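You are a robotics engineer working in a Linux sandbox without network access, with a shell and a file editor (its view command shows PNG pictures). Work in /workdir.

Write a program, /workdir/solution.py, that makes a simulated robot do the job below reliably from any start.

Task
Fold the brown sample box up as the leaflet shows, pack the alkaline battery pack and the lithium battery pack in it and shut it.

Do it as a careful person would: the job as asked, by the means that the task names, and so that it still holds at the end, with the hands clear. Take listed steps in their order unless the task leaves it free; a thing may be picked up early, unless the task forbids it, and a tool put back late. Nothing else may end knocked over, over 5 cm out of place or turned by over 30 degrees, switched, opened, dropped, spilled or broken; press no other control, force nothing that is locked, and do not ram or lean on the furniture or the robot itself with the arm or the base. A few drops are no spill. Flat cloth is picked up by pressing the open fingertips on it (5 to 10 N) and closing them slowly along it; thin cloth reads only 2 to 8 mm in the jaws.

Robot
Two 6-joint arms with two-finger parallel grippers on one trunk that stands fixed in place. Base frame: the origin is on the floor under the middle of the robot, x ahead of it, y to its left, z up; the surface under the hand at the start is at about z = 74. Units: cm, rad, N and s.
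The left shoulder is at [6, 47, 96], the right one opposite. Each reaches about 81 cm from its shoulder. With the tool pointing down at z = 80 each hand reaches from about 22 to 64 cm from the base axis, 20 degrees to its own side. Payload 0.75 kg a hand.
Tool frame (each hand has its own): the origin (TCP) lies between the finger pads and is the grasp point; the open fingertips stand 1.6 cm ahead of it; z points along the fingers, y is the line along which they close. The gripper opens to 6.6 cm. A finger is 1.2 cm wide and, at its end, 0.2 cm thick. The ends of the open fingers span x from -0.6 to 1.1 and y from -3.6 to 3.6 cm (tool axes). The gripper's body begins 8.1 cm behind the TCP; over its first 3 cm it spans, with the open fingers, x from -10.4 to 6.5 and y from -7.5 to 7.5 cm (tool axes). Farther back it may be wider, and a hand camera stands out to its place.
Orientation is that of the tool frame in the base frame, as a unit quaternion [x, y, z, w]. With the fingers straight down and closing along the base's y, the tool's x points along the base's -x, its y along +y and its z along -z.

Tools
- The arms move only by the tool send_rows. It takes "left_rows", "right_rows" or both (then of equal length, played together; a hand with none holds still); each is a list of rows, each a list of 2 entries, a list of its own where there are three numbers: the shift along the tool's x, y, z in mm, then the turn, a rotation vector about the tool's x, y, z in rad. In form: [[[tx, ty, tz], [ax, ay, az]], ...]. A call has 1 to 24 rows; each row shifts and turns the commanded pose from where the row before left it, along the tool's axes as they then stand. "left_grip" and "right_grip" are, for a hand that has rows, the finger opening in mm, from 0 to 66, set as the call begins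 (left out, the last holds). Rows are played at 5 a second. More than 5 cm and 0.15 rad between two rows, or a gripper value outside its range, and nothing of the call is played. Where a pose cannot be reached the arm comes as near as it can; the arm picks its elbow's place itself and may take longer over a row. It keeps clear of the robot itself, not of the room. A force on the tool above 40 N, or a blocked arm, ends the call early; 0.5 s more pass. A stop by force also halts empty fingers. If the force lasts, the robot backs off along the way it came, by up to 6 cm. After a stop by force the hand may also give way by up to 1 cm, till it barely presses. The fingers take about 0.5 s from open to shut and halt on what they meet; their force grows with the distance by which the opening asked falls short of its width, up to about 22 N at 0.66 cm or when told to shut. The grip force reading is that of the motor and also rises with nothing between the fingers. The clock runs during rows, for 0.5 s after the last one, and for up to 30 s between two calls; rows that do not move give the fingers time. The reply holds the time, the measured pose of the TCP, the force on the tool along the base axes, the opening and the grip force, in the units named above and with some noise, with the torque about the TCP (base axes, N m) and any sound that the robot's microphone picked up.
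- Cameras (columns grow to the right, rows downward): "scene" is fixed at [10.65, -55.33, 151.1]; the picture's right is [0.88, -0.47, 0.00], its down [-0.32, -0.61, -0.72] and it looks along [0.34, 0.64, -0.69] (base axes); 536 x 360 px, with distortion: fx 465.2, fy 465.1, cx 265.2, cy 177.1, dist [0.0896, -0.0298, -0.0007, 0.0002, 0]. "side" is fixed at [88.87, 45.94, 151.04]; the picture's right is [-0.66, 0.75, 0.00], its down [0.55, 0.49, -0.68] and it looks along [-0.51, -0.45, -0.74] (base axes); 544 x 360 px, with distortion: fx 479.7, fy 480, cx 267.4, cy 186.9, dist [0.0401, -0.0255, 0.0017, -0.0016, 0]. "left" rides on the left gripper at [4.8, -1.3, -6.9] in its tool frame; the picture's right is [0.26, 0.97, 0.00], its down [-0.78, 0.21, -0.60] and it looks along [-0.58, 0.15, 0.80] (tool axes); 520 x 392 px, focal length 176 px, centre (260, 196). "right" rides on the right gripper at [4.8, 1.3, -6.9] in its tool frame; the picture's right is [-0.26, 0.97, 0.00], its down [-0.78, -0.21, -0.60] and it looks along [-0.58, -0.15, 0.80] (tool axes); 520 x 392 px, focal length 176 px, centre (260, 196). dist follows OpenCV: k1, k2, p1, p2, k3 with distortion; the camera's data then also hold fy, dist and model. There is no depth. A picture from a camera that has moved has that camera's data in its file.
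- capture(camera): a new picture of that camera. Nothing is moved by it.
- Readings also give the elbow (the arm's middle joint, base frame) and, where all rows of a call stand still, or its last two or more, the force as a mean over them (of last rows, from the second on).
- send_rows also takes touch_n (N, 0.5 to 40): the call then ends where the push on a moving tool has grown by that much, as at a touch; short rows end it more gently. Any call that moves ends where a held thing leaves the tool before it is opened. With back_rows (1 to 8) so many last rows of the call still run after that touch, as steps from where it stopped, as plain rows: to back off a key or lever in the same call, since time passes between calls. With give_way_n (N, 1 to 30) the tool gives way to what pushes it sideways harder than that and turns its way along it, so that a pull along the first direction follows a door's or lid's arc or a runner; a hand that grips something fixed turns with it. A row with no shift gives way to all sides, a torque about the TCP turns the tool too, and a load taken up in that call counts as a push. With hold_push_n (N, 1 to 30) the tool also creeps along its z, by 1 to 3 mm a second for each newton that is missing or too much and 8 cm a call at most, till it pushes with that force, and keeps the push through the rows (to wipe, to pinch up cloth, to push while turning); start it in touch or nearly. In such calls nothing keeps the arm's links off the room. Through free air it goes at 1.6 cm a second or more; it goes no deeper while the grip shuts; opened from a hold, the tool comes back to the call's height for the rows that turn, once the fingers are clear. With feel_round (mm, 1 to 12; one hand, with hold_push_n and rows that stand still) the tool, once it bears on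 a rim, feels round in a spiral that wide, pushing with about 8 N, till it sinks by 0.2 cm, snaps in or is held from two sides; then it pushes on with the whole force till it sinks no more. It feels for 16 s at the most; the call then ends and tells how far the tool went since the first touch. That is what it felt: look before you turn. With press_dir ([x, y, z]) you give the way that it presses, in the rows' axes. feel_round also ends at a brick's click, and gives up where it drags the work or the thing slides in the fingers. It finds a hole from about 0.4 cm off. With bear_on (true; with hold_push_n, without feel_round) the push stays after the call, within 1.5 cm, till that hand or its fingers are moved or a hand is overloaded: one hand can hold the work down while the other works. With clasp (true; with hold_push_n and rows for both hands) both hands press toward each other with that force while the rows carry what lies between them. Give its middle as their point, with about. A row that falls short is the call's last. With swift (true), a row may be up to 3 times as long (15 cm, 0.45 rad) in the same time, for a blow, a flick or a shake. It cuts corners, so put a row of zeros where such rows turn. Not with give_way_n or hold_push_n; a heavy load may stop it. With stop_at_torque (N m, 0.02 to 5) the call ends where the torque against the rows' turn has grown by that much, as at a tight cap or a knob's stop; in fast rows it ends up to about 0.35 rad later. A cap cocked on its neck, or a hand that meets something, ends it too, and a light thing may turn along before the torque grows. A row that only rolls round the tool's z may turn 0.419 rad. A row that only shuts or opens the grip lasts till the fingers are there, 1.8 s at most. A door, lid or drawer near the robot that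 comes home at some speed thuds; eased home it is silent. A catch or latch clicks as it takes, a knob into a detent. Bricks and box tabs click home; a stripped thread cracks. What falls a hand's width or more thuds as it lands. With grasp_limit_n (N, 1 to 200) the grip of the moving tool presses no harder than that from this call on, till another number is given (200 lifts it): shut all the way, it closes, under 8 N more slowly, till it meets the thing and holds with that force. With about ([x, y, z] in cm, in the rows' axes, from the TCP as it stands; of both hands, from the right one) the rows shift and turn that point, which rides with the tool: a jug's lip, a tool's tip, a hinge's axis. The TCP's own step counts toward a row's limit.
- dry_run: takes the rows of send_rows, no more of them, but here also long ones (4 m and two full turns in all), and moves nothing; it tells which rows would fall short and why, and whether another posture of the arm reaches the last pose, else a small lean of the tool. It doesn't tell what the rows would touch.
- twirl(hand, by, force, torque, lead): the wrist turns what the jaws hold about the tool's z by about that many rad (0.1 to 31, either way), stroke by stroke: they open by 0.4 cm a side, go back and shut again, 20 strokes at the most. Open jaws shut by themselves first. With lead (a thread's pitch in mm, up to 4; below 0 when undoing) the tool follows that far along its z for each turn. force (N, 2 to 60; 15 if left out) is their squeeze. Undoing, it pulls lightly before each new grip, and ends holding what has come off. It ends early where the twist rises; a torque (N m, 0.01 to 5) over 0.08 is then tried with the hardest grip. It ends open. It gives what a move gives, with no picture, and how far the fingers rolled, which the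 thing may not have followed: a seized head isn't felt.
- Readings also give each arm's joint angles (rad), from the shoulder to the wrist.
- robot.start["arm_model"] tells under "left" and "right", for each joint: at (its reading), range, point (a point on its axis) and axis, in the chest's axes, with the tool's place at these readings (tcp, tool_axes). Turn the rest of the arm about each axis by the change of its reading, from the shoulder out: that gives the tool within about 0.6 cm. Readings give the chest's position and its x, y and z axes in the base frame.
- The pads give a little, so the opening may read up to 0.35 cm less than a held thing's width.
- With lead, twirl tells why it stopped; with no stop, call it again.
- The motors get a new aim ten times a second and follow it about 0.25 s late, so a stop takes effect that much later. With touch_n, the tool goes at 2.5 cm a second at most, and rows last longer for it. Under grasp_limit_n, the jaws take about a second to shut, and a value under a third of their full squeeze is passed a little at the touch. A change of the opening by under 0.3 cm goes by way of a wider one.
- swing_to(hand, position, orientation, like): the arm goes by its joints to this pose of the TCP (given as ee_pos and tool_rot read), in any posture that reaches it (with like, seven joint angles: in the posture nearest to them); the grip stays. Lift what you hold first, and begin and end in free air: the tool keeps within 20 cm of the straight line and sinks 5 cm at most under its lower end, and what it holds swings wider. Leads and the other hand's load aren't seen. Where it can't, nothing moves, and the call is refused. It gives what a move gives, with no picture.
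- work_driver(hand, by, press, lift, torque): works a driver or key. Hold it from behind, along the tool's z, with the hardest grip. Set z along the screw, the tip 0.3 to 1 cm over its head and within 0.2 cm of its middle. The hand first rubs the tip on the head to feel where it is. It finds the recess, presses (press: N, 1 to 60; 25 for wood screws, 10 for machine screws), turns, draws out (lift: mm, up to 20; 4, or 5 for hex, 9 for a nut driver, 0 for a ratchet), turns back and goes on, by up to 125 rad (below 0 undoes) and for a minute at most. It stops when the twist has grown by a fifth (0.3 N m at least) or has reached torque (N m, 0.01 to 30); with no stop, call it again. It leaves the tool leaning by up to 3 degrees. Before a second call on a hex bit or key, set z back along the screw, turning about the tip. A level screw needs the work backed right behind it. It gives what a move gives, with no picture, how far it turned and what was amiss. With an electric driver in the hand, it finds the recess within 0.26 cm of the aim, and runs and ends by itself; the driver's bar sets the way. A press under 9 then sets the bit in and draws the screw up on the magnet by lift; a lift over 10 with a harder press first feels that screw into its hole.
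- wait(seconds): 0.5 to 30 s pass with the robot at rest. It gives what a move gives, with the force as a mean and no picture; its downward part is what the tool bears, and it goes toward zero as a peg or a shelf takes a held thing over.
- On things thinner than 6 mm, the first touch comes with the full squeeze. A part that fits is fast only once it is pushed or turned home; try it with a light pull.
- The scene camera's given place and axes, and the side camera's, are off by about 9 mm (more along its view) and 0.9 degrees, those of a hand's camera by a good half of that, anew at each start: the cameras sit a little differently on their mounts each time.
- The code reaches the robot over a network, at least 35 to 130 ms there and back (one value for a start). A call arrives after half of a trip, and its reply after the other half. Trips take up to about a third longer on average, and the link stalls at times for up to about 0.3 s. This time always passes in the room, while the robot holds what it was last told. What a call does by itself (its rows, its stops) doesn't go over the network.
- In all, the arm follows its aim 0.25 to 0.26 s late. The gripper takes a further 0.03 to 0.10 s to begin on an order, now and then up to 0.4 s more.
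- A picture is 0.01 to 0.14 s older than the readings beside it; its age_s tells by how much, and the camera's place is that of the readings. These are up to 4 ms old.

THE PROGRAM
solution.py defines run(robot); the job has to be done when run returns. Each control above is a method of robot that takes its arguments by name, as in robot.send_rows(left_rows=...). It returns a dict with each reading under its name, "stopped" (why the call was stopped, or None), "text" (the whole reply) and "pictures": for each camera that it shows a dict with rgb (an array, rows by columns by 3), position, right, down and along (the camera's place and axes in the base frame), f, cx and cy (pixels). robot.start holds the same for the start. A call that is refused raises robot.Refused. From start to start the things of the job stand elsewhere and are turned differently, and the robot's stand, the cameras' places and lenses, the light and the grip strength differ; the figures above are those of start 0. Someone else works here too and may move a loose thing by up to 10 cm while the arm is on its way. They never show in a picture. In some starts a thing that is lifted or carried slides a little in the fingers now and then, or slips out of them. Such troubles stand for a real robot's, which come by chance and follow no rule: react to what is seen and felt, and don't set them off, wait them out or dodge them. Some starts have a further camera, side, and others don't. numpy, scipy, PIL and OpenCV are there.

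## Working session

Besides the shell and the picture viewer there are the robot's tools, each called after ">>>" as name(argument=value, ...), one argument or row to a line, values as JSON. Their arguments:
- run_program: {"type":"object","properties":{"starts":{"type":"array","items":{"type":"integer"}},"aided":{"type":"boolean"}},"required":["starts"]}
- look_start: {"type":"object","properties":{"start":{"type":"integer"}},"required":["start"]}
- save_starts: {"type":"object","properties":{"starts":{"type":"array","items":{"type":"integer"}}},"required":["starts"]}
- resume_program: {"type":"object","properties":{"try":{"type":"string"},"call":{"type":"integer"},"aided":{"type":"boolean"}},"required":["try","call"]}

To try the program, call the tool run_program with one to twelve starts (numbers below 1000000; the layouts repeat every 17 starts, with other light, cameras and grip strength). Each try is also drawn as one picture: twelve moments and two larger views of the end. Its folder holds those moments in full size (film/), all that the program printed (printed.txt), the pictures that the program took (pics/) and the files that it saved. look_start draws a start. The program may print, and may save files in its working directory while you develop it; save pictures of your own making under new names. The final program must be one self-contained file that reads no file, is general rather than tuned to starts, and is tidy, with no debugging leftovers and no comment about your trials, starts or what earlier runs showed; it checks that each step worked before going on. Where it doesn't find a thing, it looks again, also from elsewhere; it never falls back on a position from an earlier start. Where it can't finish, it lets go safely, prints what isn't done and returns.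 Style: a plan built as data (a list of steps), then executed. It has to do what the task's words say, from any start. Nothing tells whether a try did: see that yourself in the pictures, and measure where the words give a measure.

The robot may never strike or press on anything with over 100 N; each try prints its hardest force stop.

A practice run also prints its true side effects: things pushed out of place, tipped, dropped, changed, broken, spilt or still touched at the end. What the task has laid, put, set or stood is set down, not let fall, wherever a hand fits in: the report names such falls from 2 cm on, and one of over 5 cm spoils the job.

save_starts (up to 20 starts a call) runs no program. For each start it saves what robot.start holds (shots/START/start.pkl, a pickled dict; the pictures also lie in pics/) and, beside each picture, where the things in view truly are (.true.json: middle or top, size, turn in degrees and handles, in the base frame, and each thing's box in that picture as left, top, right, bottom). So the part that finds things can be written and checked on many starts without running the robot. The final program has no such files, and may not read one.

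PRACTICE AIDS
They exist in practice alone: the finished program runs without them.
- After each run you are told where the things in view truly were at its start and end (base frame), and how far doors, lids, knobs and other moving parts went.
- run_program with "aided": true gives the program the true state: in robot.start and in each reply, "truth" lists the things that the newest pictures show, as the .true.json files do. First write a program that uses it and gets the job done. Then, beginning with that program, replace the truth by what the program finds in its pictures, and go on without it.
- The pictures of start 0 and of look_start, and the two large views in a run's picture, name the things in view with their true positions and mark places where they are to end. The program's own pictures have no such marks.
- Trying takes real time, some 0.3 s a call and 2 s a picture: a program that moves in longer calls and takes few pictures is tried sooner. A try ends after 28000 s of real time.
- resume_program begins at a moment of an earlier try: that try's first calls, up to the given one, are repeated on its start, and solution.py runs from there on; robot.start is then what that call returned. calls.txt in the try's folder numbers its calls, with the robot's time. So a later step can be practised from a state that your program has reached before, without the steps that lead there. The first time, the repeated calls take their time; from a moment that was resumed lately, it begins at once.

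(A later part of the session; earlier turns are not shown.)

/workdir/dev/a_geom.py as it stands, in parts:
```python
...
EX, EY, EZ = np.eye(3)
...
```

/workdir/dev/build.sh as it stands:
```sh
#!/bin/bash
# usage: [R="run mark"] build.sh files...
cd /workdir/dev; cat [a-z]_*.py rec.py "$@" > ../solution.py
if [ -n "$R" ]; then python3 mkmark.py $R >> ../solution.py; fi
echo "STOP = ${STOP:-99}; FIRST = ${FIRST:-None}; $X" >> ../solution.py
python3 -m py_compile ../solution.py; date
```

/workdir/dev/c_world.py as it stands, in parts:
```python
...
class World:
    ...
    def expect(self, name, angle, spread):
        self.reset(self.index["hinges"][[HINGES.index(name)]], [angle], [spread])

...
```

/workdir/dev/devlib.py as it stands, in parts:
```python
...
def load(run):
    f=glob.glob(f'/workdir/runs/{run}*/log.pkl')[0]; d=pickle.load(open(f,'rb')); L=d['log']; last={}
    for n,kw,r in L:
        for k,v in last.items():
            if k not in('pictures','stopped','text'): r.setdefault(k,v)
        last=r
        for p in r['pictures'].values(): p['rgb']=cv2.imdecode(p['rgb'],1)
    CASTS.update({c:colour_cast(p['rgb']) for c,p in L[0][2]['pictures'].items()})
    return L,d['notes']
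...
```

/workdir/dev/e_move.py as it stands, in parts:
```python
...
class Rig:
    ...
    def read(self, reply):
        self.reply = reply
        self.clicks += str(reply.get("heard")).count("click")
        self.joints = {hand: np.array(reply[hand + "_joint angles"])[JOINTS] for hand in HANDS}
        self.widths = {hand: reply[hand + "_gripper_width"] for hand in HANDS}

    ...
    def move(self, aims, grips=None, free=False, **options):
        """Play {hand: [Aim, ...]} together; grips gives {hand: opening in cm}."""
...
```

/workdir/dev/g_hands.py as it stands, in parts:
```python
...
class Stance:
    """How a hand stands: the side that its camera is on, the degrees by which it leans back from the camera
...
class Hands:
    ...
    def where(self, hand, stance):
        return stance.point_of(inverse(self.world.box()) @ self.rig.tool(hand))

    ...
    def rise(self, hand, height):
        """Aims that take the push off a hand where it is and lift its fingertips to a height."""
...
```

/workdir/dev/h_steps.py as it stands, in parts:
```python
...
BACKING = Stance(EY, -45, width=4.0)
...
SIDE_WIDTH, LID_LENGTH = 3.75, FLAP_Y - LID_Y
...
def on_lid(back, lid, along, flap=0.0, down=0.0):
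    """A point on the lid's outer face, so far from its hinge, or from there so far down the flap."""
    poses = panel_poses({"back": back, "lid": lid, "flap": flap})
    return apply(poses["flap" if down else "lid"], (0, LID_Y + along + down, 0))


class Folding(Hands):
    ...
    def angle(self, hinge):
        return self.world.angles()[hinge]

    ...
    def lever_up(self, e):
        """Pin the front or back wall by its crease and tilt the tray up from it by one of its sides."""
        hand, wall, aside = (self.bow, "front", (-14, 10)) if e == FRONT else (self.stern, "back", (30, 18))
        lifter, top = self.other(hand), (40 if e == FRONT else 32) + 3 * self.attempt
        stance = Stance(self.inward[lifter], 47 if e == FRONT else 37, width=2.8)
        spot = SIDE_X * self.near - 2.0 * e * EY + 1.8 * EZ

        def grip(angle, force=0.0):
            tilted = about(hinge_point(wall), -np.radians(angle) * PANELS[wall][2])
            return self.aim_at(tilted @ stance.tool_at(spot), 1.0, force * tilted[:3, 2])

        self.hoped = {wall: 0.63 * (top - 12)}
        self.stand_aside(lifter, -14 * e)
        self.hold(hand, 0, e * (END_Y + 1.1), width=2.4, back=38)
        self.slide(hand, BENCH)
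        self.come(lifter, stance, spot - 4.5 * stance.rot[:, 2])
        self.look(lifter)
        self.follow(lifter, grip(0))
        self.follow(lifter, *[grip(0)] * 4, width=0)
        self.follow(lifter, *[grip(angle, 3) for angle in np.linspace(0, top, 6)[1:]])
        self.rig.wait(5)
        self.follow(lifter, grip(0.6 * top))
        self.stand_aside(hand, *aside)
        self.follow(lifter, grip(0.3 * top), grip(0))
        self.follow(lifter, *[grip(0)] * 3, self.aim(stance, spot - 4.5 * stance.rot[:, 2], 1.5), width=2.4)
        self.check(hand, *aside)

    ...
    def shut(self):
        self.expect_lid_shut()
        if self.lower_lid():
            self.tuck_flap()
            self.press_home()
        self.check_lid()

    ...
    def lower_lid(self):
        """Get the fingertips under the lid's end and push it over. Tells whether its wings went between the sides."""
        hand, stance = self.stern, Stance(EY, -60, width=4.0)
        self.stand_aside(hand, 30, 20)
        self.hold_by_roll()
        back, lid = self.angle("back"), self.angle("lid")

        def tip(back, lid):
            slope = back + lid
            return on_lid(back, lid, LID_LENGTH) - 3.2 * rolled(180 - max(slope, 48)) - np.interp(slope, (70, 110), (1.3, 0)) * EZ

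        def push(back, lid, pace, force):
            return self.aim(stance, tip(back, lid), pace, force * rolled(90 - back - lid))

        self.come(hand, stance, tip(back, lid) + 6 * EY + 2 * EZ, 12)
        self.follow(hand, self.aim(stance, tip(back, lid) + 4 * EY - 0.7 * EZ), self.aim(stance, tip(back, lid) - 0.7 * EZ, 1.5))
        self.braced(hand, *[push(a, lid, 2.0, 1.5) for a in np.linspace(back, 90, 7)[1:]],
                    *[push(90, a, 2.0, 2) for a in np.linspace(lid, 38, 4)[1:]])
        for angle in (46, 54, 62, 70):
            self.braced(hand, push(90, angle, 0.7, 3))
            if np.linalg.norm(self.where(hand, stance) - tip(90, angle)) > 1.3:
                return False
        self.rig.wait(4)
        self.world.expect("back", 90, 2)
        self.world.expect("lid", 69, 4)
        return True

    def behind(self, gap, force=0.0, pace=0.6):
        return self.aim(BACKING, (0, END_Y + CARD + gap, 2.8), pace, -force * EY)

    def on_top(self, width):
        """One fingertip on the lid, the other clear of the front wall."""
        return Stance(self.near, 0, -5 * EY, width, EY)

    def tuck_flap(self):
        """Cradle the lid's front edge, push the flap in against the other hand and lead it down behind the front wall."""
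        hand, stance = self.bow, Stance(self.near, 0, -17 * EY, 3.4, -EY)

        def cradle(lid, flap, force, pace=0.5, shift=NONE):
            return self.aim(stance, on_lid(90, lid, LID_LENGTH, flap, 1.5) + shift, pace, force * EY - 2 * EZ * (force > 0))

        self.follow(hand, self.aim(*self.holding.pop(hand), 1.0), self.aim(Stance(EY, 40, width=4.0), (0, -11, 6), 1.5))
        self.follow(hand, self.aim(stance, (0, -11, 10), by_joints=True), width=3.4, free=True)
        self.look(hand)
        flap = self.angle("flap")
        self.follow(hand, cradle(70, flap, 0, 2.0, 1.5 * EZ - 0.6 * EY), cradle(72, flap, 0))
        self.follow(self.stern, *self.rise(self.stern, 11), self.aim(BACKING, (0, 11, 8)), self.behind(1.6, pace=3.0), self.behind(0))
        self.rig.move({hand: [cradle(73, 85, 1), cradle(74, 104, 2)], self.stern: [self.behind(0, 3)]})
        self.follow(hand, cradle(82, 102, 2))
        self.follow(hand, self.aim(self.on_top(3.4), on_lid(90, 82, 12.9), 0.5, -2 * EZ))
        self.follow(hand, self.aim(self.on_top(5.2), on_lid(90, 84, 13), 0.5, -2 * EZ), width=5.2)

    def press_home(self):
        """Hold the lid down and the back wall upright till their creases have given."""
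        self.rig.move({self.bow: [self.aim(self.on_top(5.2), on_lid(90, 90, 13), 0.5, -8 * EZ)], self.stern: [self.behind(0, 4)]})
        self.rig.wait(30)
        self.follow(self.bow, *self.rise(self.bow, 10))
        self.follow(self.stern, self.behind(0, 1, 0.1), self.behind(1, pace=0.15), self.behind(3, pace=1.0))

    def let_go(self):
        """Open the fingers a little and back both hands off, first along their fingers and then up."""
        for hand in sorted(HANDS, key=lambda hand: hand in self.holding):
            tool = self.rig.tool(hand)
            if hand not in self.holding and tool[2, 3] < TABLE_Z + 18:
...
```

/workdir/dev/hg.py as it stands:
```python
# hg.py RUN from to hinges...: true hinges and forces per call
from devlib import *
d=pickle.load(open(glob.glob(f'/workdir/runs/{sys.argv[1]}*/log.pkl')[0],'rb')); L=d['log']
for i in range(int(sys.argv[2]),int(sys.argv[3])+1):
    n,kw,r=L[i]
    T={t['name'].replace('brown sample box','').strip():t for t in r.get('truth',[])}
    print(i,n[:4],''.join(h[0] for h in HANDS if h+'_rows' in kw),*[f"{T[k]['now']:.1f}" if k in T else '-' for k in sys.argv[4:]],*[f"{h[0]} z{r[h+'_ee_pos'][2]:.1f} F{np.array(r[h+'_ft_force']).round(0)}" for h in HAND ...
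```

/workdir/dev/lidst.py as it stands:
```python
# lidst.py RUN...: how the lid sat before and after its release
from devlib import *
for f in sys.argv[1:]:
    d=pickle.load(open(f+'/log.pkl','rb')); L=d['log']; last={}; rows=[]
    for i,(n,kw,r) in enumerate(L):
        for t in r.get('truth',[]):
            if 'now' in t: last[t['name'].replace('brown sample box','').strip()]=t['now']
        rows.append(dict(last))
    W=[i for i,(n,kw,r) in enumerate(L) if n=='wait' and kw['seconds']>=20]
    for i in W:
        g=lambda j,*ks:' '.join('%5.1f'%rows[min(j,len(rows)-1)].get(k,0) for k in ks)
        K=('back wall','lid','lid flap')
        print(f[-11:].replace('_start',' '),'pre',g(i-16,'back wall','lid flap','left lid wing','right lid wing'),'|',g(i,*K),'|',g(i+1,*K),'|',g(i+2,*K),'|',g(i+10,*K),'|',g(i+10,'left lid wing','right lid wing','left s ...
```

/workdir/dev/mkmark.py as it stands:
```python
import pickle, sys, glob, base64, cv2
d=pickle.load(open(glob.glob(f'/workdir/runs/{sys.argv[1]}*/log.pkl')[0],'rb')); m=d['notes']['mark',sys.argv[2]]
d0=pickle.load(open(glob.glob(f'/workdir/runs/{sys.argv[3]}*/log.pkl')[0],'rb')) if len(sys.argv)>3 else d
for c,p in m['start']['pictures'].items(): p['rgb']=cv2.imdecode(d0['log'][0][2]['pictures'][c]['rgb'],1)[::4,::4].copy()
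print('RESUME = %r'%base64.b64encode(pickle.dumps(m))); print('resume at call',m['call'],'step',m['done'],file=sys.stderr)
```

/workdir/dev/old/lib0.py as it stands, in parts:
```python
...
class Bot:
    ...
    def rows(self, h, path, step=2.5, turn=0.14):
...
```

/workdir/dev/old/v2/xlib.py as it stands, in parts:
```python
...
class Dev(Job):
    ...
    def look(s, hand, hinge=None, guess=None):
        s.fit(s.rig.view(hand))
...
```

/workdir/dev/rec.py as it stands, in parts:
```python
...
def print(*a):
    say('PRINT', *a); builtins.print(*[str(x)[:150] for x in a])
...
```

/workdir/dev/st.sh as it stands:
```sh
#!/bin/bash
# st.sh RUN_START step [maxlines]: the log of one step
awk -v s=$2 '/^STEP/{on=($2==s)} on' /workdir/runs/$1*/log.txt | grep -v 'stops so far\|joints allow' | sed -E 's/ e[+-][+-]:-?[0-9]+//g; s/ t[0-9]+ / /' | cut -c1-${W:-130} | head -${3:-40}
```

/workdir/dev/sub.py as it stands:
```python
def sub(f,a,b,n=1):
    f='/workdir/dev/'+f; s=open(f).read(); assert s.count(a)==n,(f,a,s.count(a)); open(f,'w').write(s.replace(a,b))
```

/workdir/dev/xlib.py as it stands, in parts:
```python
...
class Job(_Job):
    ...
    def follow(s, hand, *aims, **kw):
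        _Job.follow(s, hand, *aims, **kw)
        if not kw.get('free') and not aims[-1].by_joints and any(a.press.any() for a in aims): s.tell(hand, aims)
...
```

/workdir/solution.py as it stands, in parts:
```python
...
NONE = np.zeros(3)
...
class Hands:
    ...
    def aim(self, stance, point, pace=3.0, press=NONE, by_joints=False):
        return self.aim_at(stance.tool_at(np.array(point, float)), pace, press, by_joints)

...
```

```bash
cd /workdir/dev; W=140 ./st.sh 055_start67 22 12; W=140 ./st.sh 055_start67 25 50 | sed -E 's/ s\+:.*//; s/ T:[0-9]+ I:[0-9]+//'
```

```text
STEP 22 fold the flap attempt 0 #444 35.4 1.8 -177 | F:89 T:92 I:87 B:36 s+:90 w+:88 s-:89 w-:88
  l -1.8 1.9 0.5 e 0.3 -0.0 0.0 F 4 -2 18 #445 37.6 1.8 -178 | F:89 T:92 I:87 B:37 s+:90 w+:88 s-:89 w-:88
   look -0.1 -0.8 -0.9 err[T:-13 I:9 w-:-5] #448 37.6 1.8 -178 | F:89 T:92 I:87 B:37 s+:90 w+:88 s-:89 w-:88
  r 0.0 24.4 6.1 e 0.1 0.2 -0.2 F 6 6 2 #451 37.6 1.8 -179 | F:89 T:92 I:87 B:19 P:107 s+:90 w+:88 s-:89 w-:88
  r -0.0 24.0 8.2 e 0.1 0.2 -0.2 F -11 -7 0 #453 37.7 1.7 -179 | F:89 T:92 I:87 B:26 P:62 s+:90 w+:88 s-:89 w-:88
   check 0.0 -0.8 -0.4 err[T:-12 I:8 P:-11 w+:-4 w-:-5] #459 37.7 1.7 -179 | F:89 T:92 I:87 B:26 P:62 s+:90 w+:88 s-:89 w-:88
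STEP 25 shut the lid and tuck its flap in attempt 0 #522 37.9 1.5 -178 | F:89 B:26 P:62
   look -0.2 -0.9 -1.3 err[T:-10 I:9 P:-13] #525 37.9 1.5 -178 | F:89 B:26 P:62
  l 0.0 -7.2 4.4 e -0.0 -0.2 -0.1 F -2 3 22 #526 37.9 1.5 -178 | F:89 B:26 P:62
  r 0.0 0.9 13.3 e 0.1 0.1 -0.6 F 8 8 4 #531 37.9 1.5 -179 | F:89 B:91 L:37 P:62
  r 0.0 -0.2 12.2 e 0.2 0.1 -0.7 F 7 8 4 #532 37.9 1.5 -179 | F:89 B:91 L:47 P:62
  r 0.0 -1.2 11.1 e 0.2 0.2 -0.8 F 9 9 4 #533 37.9 1.5 -179 | F:89 B:91 L:56 P:62
  r 0.0 -2.0 9.8 e 0.2 0.3 -1.0 F 7 8 4 #534 37.9 1.5 -179 | F:90 B:91 L:65 P:62
  r 0.0 -2.7 8.4 e -0.1 0.4 -0.2 F 11 18 13 #535 37.9 1.5 -179 | F:89 B:91 L:69 P:60
   look -0.2 -0.9 -0.3 err[T:-10 I:8] #539 37.9 1.5 -179 | F:89 B:91 L:73 P:54
  l 0.0 -4.9 4.8 e -0.6 -0.3 1.1 F 3 -13 28 #543 38.0 1.5 -179 | F:91 B:86 L:82 P:79
  l 0.0 -6.8 5.6 e 0.1 -0.0 -0.3 F 7 -8 3 #544 37.9 1.8 -179 | F:89 B:91 L:83 P:53
  l 0.0 -7.9 5.1 e 0.2 0.3 0.0 F -8 10 -2 #545 37.9 1.8 -179 | F:89 B:91 L:84 P:50
  r 0.0 10.9 3.3 e -0.0 0.1 -0.1 F -8 -6 -7 #549 37.9 2.0 -179 | F:89 B:82 L:71 P:-5
   check -0.1 -0.8 -0.5 err[T:-12 I:10 L:-35 P:66] #557 37.9 2.0 -179 | F:89 B:52 L:55 P:-4
STEP 25 shut the lid and tuck its flap in attempt 1 #557 37.9 2.0 -179 | F:89 B:52 L:55 P:-4
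   look -0.1 -0.8 -0.4 err[T:-12 I:10 L:-35 P:66] #563 37.9 2.0 -179 | F:89 B:52 L:55 P:-4
  l -0.0 -7.2 4.4 e -0.1 -0.2 -0.1 F -5 3 23 #564 37.9 2.0 -179 | F:89 B:52 L:55 P:-4
  r -0.0 0.9 13.3 e 0.1 0.1 -0.1 F 13 15 7 #569 37.9 2.0 -179 tilt2 | F:90 B:64 L:68 P:-4
  r -0.0 -0.2 12.2 e -0.1 -0.0 1.0 F 12 22 17 #570 38.0 2.1 -178 tilt4 | F:91 B:68 L:67 P:-4
  r 0.0 -1.2 11.1 e -0.2 0.0 1.9 F 16 26 24 #571 38.1 2.1 -178 tilt5 | F:91 B:72 L:65 P:-4
   check 0.1 -1.0 -0.8 err[T:-13 I:10 P:66
STEP 25 shut the lid and tuck its flap in attempt 2 #579 38.1 2.1 -178 | F:89 B:53 L:56 P:-4
   look -0.1 -0.9 -0.7 err[T:-13 I:10 P:66
  l 0.0 -7.2 4.4 e -0.0 0.0 -0.0 F -3 3 21 #585 38.1 2.1 -178 | F:89 B:53 L:56 P:-4
  !! 590 stopped in row 7 (right hand): the force on the tool passed its limit at 40 N (the readings are from after the
PRINT shut the lid and tuck its flap in: a move was stopped: stopped in row 7 (right hand): the force on the tool passed its limit at 40 N (
   check -0.1 -0.9 -0.3 err[T:-16 I:13 P:76 s-:-4] #601 38.4 2.7 -179 | F:89 B:53 L:57 P:-4
STEP 25 shut the lid and tuck its flap in attempt 3 #601 38.4 2.7 -179 | F:89 B:53 L:57 P:-4
   look -0.1 -0.8 -0.1 err[T:-17 I:13 P:76] #606 38.4 2.7 -179 | F:89 B:53 L:57 P:-4
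  l 0.0 -7.2 4.4 e -0.1 -0.0 -0.0 F -2 2 23 #607 38.4 2.7 -179 | F:89 B:53 L:57 P:-4
  r -0.0 0.9 13.3 e 0.1 -0.0 -0.5 F -8 -7 -6 #612 38.4 3.0 -178 | F:89 B:68 L:65 P:-4
  r -0.0 -0.2 12.2 e 0.1 0.2 0.3 F 15 21 15 #613 38.4 3.0 -178 tilt1 | F:91 B:69 L:66 P:-4
  r -0.0 -1.2 11.1 e -0.0 0.1 1.6 F 17 27 21 #614 38.5 3.0 -178 tilt5 | F:91 B:72 L:66 P:-4
   check -0.1 -0.9 -0.5 err[T:-18 I:13 P:66 w+:-4 w-:-4] #622 38.5 3.0 -178 | F:89 B:53 L:56 P:-4
PRINT STOPPED 4 attempts were in vain ['shut the lid and tuck its flap in']
```

```bash
cd /workdir/dev; python3 hg.py 055_start67 90 100 "back wall" lid "lid flap" | cut -c1-120; echo; python3 hg.py 054_start67 578 586 "back wall" lid "lid flap" | cut -c1-120; echo; grep -E "^STEP 25" ../runs/054_start53*/log.txt | head -1 | cut -c1-70; python3 hg.py 054_start53 785 795 "back wall" lid "lid flap" | cut -c1-120; cat > tuck.py <<'E'
from devlib import *
for f in sys.argv[1:]:
    d=pickle.load(open(f+'/log.pkl','rb')); L=d['log']; last={}; rows=[]
    for i,(n,kw,r) in enumerate(L):
        for t in r.get('truth',[]):
            if 'now' in t: last[t['name'].replace('brown sample box','').strip()]=t['now']
        rows.append(dict(last))
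    for i in [i for i,(n,kw,r) in enumerate(L) if n=='wait' and kw['seconds']>=20]:
        print(f[-11:].replace('_start',' '),*['%3.0f %3.0f %3.0f |'%tuple(rows[j].get(k,0) for k in ('back wall','lid','lid flap')) for j in range(i-12,i-1)])
E
python3 tuck.py ../runs/053_start* ../runs/054_start* ../runs/055*
```

```text
90 send lr 90.7 64.7 61.7 l z78.7 F[ 0.  3. 15.] r z85.1 F[-6. -8.  4.]
91 send lr 90.7 68.8 60.2 l z78.7 F[-3.  8. 22.] r z84.4 F[-10. -18.  13.]
92 wait  90.7 68.9 59.7 l z78.7 F[-3.  7. 22.] r z84.4 F[ -7. -14.  12.]
93 send l 90.7 72.8 54.0 l z80.9 F[ 7. -6. -8.] r z83.8 F[-4. -6.  5.]
94 send l 90.7 73.1 54.0 l z85.6 F[ 1. -1. -6.] r z83.7 F[-4. -5.  4.]
95 capt  90.7 73.1 54.0
96 send l 90.7 73.3 54.0 l z82.9 F[-4.  6.  4.] r z83.7 F[-3. -5.  4.]
97 send r 86.6 76.1 57.3 l z82.9 F[-4.  6.  2.] r z79.1 F[-7. -8.  5.]
98 send lr 88.3 80.4 75.2 l z81.5 F[-11.  19.   8.] r z79.3 F[ -2. -10.  -5.]
99 send l 86.1 82.4 79.0 l z80.8 F[-3. 13. 28.] r z79.3 F[  1. -10.  -5.]
100 send l 90.7 83.1 52.9 l z80.5 F[-8.  8.  3.] r z79.5 F[ 0. -2. -7.]

578 send lr 90.7 69.3 69.7 l z78.8 F[-5.  2. 20.] r z84.4 F[ -9. -13.  10.]
579 wait  90.7 69.3 69.6 l z78.8 F[-4.  5. 20.] r z84.4 F[ -7. -10.   9.]
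580 send l 90.7 71.4 68.7 l z80.8 F[ 7. -5. -6.] r z84.1 F[-4. -5.  5.]
581 send l 90.7 71.7 68.7 l z85.4 F[ 0.  1. -6.] r z84.0 F[-4. -5.  4.]
582 capt  90.7 71.7 68.7
583 send l 90.1 73.2 68.7 l z82.9 F[-3.  4.  4.] r z84.0 F[-3. -4.  4.]
584 send r 87.2 75.2 69.9 l z82.8 F[-3.  3.  4.] r z79.3 F[-8. -7.  5.]
585 send lr 90.7 75.7 104.1 l z81.5 F[-7. 13.  4.] r z79.4 F[-2. -6.  3.]
586 send l 90.6 84.0 107.2 l z79.6 F[2. 3. 5.] r z79.4 F[-3. -6.  4.]

STEP 25 shut the lid and tuck its flap in attempt 0 #772 t1317 37.5 2.
785 send lr 90.7 61.5 66.7 l z79.4 F[ 0. -2. 22.] r z84.8 F[-6. -9.  5.]
786 send lr 90.7 67.4 65.8 l z79.4 F[-6.  3. 24.] r z83.8 F[ -9. -15.  10.]
787 wait  90.7 67.5 65.8 l z79.4 F[-6.  4. 23.] r z83.8 F[ -7. -12.   9.]
788 send l 90.6 69.6 62.1 l z81.4 F[ 8. -6. -6.] r z83.4 F[-4. -6.  5.]
789 send l 90.7 69.9 62.1 l z85.7 F[-1.  1. -6.] r z83.4 F[-3. -5.  4.]
790 capt  90.7 69.9 62.1
791 send l 84.7 78.5 68.6 l z83.1 F[-4.  5.  4.] r z83.3 F[-3. -4.  3.]
792 send r 89.1 74.7 80.5 l z83.1 F[-2.  4.  3.] r z78.5 F[ -8. -10.   5.]
793 send lr 90.5 77.8 81.4 l z82.0 F[-10.  17.   7.] r z78.6 F[-0. -8. -6.]
794 send l 89.6 78.6 88.0 l z81.3 F[-1. 12. 22.] r z78.6 F[ 2. -8. -7.]
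795 send l 90.7 77.5 87.7 l z81.7 F[-6.  5.  7.] r z78.7 F[-0. -1. -5.]
053 35  91  63  65 |  91  69  64 |  91  69  63 |  91  71  58 |  91  71  58 |  91  71  58 |  89  74  62 |  91  71  74 |  91  76 111 |  91  84 105 |  90  83  94 |
053 36  91  62  68 |  91  69  68 |  91  69  67 |  91  70  65 |  91  70  65 |  91  70  65 |  88  75  68 |  91  72  83 |  90  76 104 |  90  85 101 |  91  85  94 |
053 37  91  63  68 |  91  72  68 |  91  72  68 |  91  72  66 |  91  72  66 |  91  72  66 |  89  75  70 |  90  74  77 |  91  77 105 |  91  85 109 |  90  86  93 |
053 38  91  64  68 |  91  66  61 |  91  66  60 |  91  71  54 |  91  71  54 |  91  71  54 |  89  75  66 |  89  74  72 |  90  77 105 |  91  85 101 |  90  85  94 |
053 40  91  62  67 |  91  66  67 |  91  66  67 |  91  70  64 |  91  70  64 |  91  70  64 |  91  71  70 |  91  70  79 |  91  74 115 |  91  82 114 |  90  82  94 |
053 40  80  75  71 |  83  78  71 |  84  76  73 |  82  80  63 |  83  80  63 |  83  80  63 |  83  80  63 |  85  76  82 |  88  77 112 |  87  87 112 |  90  83  94 |
053 40  80  74  71 |  83  78  71 |  84  77  73 |  83  78  68 |  84  78  68 |  84  78  68 |  83  80  68 |  85  76  83 |  88  77 112 |  88  86 112 |  90  84  94 |
053 43  91  63  67 |  91  67  65 |  91  67  64 |  91  71  60 |  91  72  60 |  91  72  60 |  91  72  63 |  91  70  80 |  91  74 108 |  91  84 104 |  91  84  94 |
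053 46  91  62  68 |  91  67  68 |  91  67  68 |  91  70  64 |  91  71  64 |  91  71  64 |  90  73  69 |  91  71  81 |  90  76 108 |  90  84 110 |  91  82  95 |
053 46  80  73  71 |  82  78  71 |  82  78  72 |  82  78  67 |  83  78  67 |  83  78  67 |  83  79  67 |  88  72  81 |  90  75 106 |  89  83 112 |  90  82  94 |
053 47  91  63  68 |  91  69  67 |  91  69  67 |  91  71  61 |  91  72  61 |  91  72  61 |  91  72  65 |  91  70  80 |  91  74 107 |  91  83 109 |  91  82  95 |
053 48  91  62  68 |  91  66  66 |  91  66  66 |  91  70  57 |  91  70  57 |  91  70  57 |  86  78  68 |  91  74  81 |  90  79 104 |  90  87 103 |  87  90  88 |
053 50  91  64  68 |  91  67  68 |  91  67  68 |  91  70  64 |  91  70  64 |  91  70  64 |  89  74  69 |  89  74  74 |  91  76 105 |  91  86 105 |  90  86  92 |
054 52  91  67  63 |  91  67  63 |  91  72  57 |  91  72  57 |  91  72  57 |  91  72  60 |  89  72  66 |  91  75 102 |  91  84 104 |  88  86  91 |  88  88  90 |
054 53  91  67  66 |  91  68  66 |  91  70  62 |  91  70  62 |  91  70  62 |  85  78  69 |  89  75  80 |  90  78  81 |  90  79  88 |  91  78  88 |  91  83  54 |
054 57  91  68  67 |  91  68  67 |  91  70  64 |  91  70  64 |  91  70  64 |  90  73  65 |  89  74  70 |  91  76 110 |  91  84 106 |  91  84  94 |  91  85  94 |
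054 58  91  66  62 |  91  66  62 |  91  72  54 |  91  72  54 |  91  72  54 |  90  74  62 |  88  76  64 |  90  79 101 |  89  87 102 |  89  87  91 |  89  87  91 |
054 59  91  68  66 |  91  68  66 |  91  70  62 |  91  70  62 |  91  70  62 |  89  73  67 |  89  72  73 |  91  75 109 |  91  83 101 |  91  82  95 |  91  84  94 |
054 62  91  68  69 |  91  68  69 |  91  70  66 |  91  70  66 |  91  70  66 |  91  71  68 |  90  72  71 |  90  75 103 |  90  85 106 |  91  85  94 |  91  85  94 |
054 66  91  70  67 |  91  70  67 |  91  72  65 |  91  72  65 |  91  72  65 |  91  72  65 |  91  70  77 |  91  75 114 |  90  83 113 |  90  83  94 |  90  86  93 |
054 67  91  69  70 |  91  69  70 |  91  71  69 |  91  72  69 |  91  72  69 |  90  73  69 |  87  75  70 |  91  76 104 |  91  84 107 |  91  84  94 |  91  85  94 |
054 67  85  91  86 |  85  91  86 |  85  91  86 |  85  91  86 |  85  91  86 |  85  91  86 |  85  91  86 |  85  91  86 |  85  91  86 |  85  91  86 |  85  91  86 |
055 67  91  69  60 |  91  69  60 |  91  73  54 |  91  73  54 |  91  73  54 |  91  73  54 |  87  76  57 |  88  80  75 |  86  82  79 |  91  83  53 |  91  84  50 |
```

```bash
cd /workdir/dev; python3 - <<'E'
from sub import *
sub('h_steps.py','''        if self.lower_lid():
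            self.tuck_flap()
            self.press_home()
''','''        if self.lower_lid() and self.tuck_flap():
            self.press_home()
''',1)
sub('h_steps.py','for angle in (46, 54, 62, 70):','for angle in (46, 53, 60):',1)
sub('h_steps.py','self.world.expect("lid", 69, 4)','self.world.expect("lid", 61, 4)',1)
s=open('h_steps.py').read()
a=s.index('    def tuck_flap'); b=s.index('    def press_home')
s=s[:a]+'''    def tuck_flap(self):
        """Cradle the lid's front edge, push the flap in against the other hand and lead it down behind the front wall.

        Tells whether it went down; a flap that lands on the wall is lifted and pushed in farther."""
        hand, stance = self.bow, Stance(self.near, 0, -17 * EY, 3.4, -EY)

        def spot(lid, flap):
            return on_lid(90, lid, LID_LENGTH, flap, 1.5)

        def cradle(lid, flap, force, pace=0.5, shift=NONE):
            return self.aim(stance, spot(lid, flap) + shift, pace, force * EY - 2 * EZ * (force > 0))

        self.follow(hand, self.aim(*self.holding.pop(hand), 1.0), self.aim(Stance(EY, 40, width=4.0), (0, -13.5, 6), 1.5))
        self.follow(hand, self.aim(stance, (0, -13.5, 12), by_joints=True), width=3.4, free=True)
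        self.look(hand)
        flap = self.angle("flap")
        self.follow(hand, cradle(61, flap, 0, 2.0, 1.5 * EZ - 0.6 * EY), cradle(66, flap, 0))
        self.follow(self.stern, *self.rise(self.stern, 11), self.aim(BACKING, (0, 11, 8)), self.behind(1.6, pace=3.0), self.behind(0))
        for force in (2, 4, 6):
            self.rig.move({hand: [cradle(67, 85, force - 0.5), cradle(70, 104, force)], self.stern: [self.behind(0, 1 + force)]})
            self.follow(hand, cradle(82, 102, force))
            if self.where(hand, stance)[2] < spot(82, 102)[2] + 0.55:
                self.follow(hand, self.aim(self.on_top(3.4), on_lid(90, 82, 12.9), 0.5, -2 * EZ))
                self.follow(hand, self.aim(self.on_top(5.2), on_lid(90, 84, 13), 0.5, -2 * EZ), width=5.2)
                return True
            self.follow(hand, cradle(66, 80, 0))
        return False

'''+s[b:]
open('h_steps.py','w').write(s)
E
X="SHADOW = False" R="054_start67 444" ./build.sh xlib.py
```

```text
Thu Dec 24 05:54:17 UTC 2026resume at call 444 step 22
```

>>> resume_program(
  try="054_start67",
  call=444,
  aided=true,
)

```text
start 67: the program ran to its end; ended at 1145 s after 116 calls; force stops 0; side effects: none; picture: runs/056_start67/film.png
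truly, at the start (base frame, cm): brown sample box middle [29.9, -16.1, 74.1], turned -156.0 degrees; alkaline battery pack middle [30.7, 16.3, 74.9], turned 172.0 degrees; brown sample box inside top [30.0, -16.2, 74.3], turned -156.0 degrees; lithium battery pack middle [50.9, 7.9, 74.9], turned 136.0 degrees; brown sample box back wall middle [33.8, -24.8, 74.1], turned to -0.0 degrees (shut 90.0, open 0.0); brown sample box left front ear middle [35.2, -3.3, 74.1], turned to 0.0 degrees (shut 90.0, open 0.0); brown sample box left back ear middle [42.9, -20.7, 74.1], turned to 0.0 degrees (shut 90.0, open 0.0); box leaflet middle [59.6, -20.6, 87.3], turned -91.0 degrees; brown sample box left side middle [39.1, -12.0, 74.1], turned to 0.0 degrees (shut 90.0, open 0.0); brown sample box lid middle [37.4, -33.0, 74.1], turned to -0.0 degrees (shut 90.0, open 0.0); brown sample box inner wall middle [24.3, -3.4, 74.1], turned to 0.0 degrees (shut 90.0, open 0.0); brown sample box left lid wing middle [45.8, -29.6, 74.1], turned to 0.0 degrees (shut 90.0, open 0.0); brown sample box wall top middle [25.2, -5.4, 74.1], turned to 0.0 degrees (shut 90.0, open 0.0); brown sample box right back ear middle [24.6, -28.8, 74.1], turned to 0.0 degrees (shut 90.0, open 0.0); brown sample box front wall middle [26.0, -7.4, 74.1], turned to -0.0 degrees (shut 90.0, open 0.0); brown sample box right side middle [20.7, -20.1, 74.1], turned to 0.0 degrees (shut 90.0, open 0.0)
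truly, at the end (base frame, cm): brown sample box inside top [37.9, 2.3, 74.3], turned -178.0 degrees; brown sample box wall top middle [37.7, 9.8, 77.8], turned to 91.6 degrees (shut 90.0, open 0.0); brown sample box front wall middle [37.7, 10.1, 76.0], turned to 89.2 degrees (shut 90.0, open 0.0); brown sample box inner wall middle [37.7, 9.4, 76.0], turned to 87.3 degrees (shut 90.0, open 0.0); brown sample box lid flap middle [37.7, 8.9, 75.8], turned to 82.6 degrees (shut 90.0, open 0.0); brown sample box back wall middle [38.1, -5.3, 76.0], turned to 86.2 degrees (shut 90.0, open 0.0); brown sample box lid middle [37.9, 1.7, 77.5], turned to 96.5 degrees (shut 90.0, open 0.0); brown sample box left side middle [46.1, 2.7, 76.0], turned to 89.7 degrees (shut 90.0, open 0.0); brown sample box left lid wing middle [45.7, 2.1, 76.1], turned to 88.1 degrees (shut 90.0, open 0.0); brown sample box right side middle [29.8, 2.2, 76.0], turned to 89.7 degrees (shut 90.0, open 0.0); brown sample box right lid wing middle [30.2, 1.7, 76.1], turned to 88.3 degrees (shut 90.0, open 0.0); box leaflet middle [62.9, -19.4, 87.3], turned -89.0 degrees; yellow t-shirt middle [51.5, 32.0, 75.1], its own corners (two of the hem, then the upper outer ends) [[63.5, 34.3, 75.3], [63.3, 27.8, 74.9], [54.7, 24.9, 74.9], [54.8, 39.2, 75.1]], the middle of its top edge [64.0, 32.2, 74.8], 27% lying open; vacuum head leaflet middle [82.1, -18.0, 87.3], turned -90.0 degrees
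truly, parts that move: brown sample box back wall turns from 90 (shut) to 0 (open) degrees: -0 at the start, -0 to 90.7 on the way, 86.2 at the end; brown sample box left front ear turns from 90 (shut) to 0 (open) degrees: 0 at the start, 0 to 0 on the way, 0 at the end; brown sample box left back ear turns from 90 (shut) to 0 (open) degrees: 0 at the start, 0 to 90.1 on the way, 89.2 at the end; brown sample box left side turns from 90 (shut) to 0 (open) degrees: 0 at the start, 0 to 89.7 on the way, 89.7 at the end; brown sample box lid turns from 90 (shut) to 0 (open) degrees: -0 at the start, -1.9 to 96.5 on the way, 96.5 at the end; brown sample box inner wall turns from 90 (shut) to 0 (open) degrees: 0 at the start, 0 to 87.3 on the way, 87.3 at the end; brown sample box left lid wing turns from 90 (shut) to 0 (open) degrees: 0 at the start, 0 to 88.3 on the way, 88.1 at the end; brown sample box wall top turns from 90 (shut) to 0 (open) degrees: 0 at the start, 0 to 91.8 on the way, 91.6 at the end
DONE #556 t1134 37.9 2.4 -178 | F:89 T:92 I:87 B:86 L:96 P:83 s+:90 w+:88 e++:89 e+-:90 s-:90 w-:88 e-+:89 e--:89
```

```bash
cd /workdir/dev; python3 tuck.py ../runs/056*; python3 lidst.py ../runs/056*;  W=140 ./st.sh 056_start67 25 50 | sed -E 's/ s\+:.*//; s/ T:[0-9]+ I:[0-9]+//'
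```

```text
056 67  91  61  62 |  91  62  62 |  91  62  62 |  91  62  62 |  91  62  62 |  90  64  71 |  90  66  70 |  91  70 106 |  91  86 102 |  88  89  89 |  88  89  89 |
056 67 pre  26.0  62.0  88.2  88.4 |  86.2  96.5  82.6 |  86.2  96.5  82.6 |  86.2  96.5  82.6 |  86.2  96.5  82.6 |  88.1  88.3  89.7  89.7  89.2 F 14.0 -2.0
STEP 25 shut the lid and tuck its flap in attempt 0 #522 38.3 1.3 -179 | F:89 B:26 P:62
   look -0.2 -0.8 -0.8 err[T:-10 I:8 P:-13] #525 38.3 1.3 -179 | F:89 B:26 P:62
  l -0.0 -7.2 4.4 e -0.3 0.0 -0.0 F -0 2 21 #526 38.3 1.3 -179 | F:89 B:26 P:62
  r -0.0 0.9 13.3 e 0.2 0.1 -0.6 F 7 9 4 #531 38.0 1.7 -179 | F:89 B:91 L:36 P:62
  r -0.0 -0.2 12.2 e 0.3 0.0 -0.8 F 8 9 5 #532 38.0 1.7 -179 | F:90 B:91 L:46 P:62
  r -0.0 -1.1 11.2 e 0.2 0.1 -0.8 F 9 8 4 #533 38.0 1.7 -179 | F:90 B:91 L:53 P:62
  r -0.0 -1.9 10.1 e 0.3 0.1 -0.9 F 8 9 5 #534 38.0 1.7 -179 | F:91 B:91 L:61 P:62
   look -0.1 -0.8 -0.4 err[T:-11 I:9 P:-13] #538 38.0 1.7 -179 | F:89 B:91 L:62 P:62
  l 0.0 -4.9 4.8 e -0.1 -0.4 -0.6 F -1 -2 6 #542 38.0 1.9 -179 | F:89 B:91 L:86 P:102
  l 0.0 -6.8 5.6 e 0.1 -0.1 -0.5 F 7 -9 1 #543 37.9 2.4 -178 | F:89 B:88 L:89 P:89
  l 0.0 -7.9 5.1 e 0.1 -0.2 -0.4 F -8 10 -5 #544 37.9 2.4 -178 | F:89 B:88 L:89 P:89
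  r 0.0 10.9 3.3 e -0.1 0.1 -0.3 F -8 -6 -8 #548 37.9 2.4 -178 | F:89 B:86 L:96 P:83
   check -0.1 -0.7 -1.1 err[T:-12 I:10 B:5 L:-7] #556 37.9 2.4 -178 | F:89 B:86 L:96 P:83
PRINT DONE #556 37.9 2.4 -178 | F:89 B:86 L:96 P:83
```

```bash
cd /workdir/dev; ls; wc -l [a-z]_*.py; cat build.sh; ls ../runs | tail -5
```

```text
a_geom.py
an8.py
an9.py
b_arm.py
build.sh
c_world.py
clear.py
col.py
col2.py
col3.py
d_fit.py
devlib.py
e_move.py
ev.py
ev2.py
ev3.py
fr.py
g_hands.py
gw.py
h_steps.py
hg.py
i_packs.py
j_plan.py
l2.sh
lg.sh
lidst.py
m1.py
m2.py
mkmark.py
mock.py
mont.py
mv.py
o1.py
o2.py
o3.py
old
ov.py
pk.py
pk2.py
rec.py
shares.py
st.sh
sub.py
t1.py
t2.py
t3.py
t4.py
t5.py
t6.py
t7.py
tuck.py
tw.py
x10.py
x11.py
x12.py
x8.py
xinj.py
xlib.py
  147 a_geom.py
   53 b_arm.py
  208 c_world.py
  321 d_fit.py
  181 e_move.py
  217 g_hands.py
  493 h_steps.py
  217 i_packs.py
  138 j_plan.py
 1975 total
#!/bin/bash
# usage: [R="run mark"] build.sh files...
cd /workdir/dev; cat [a-z]_*.py rec.py "$@" > ../solution.py
if [ -n "$R" ]; then python3 mkmark.py $R >> ../solution.py; fi
echo "STOP = ${STOP:-99}; FIRST = ${FIRST:-None}; $X" >> ../solution.py
python3 -m py_compile ../solution.py; date
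054_start65
054_start66
054_start67
055_start67
056_start67
```

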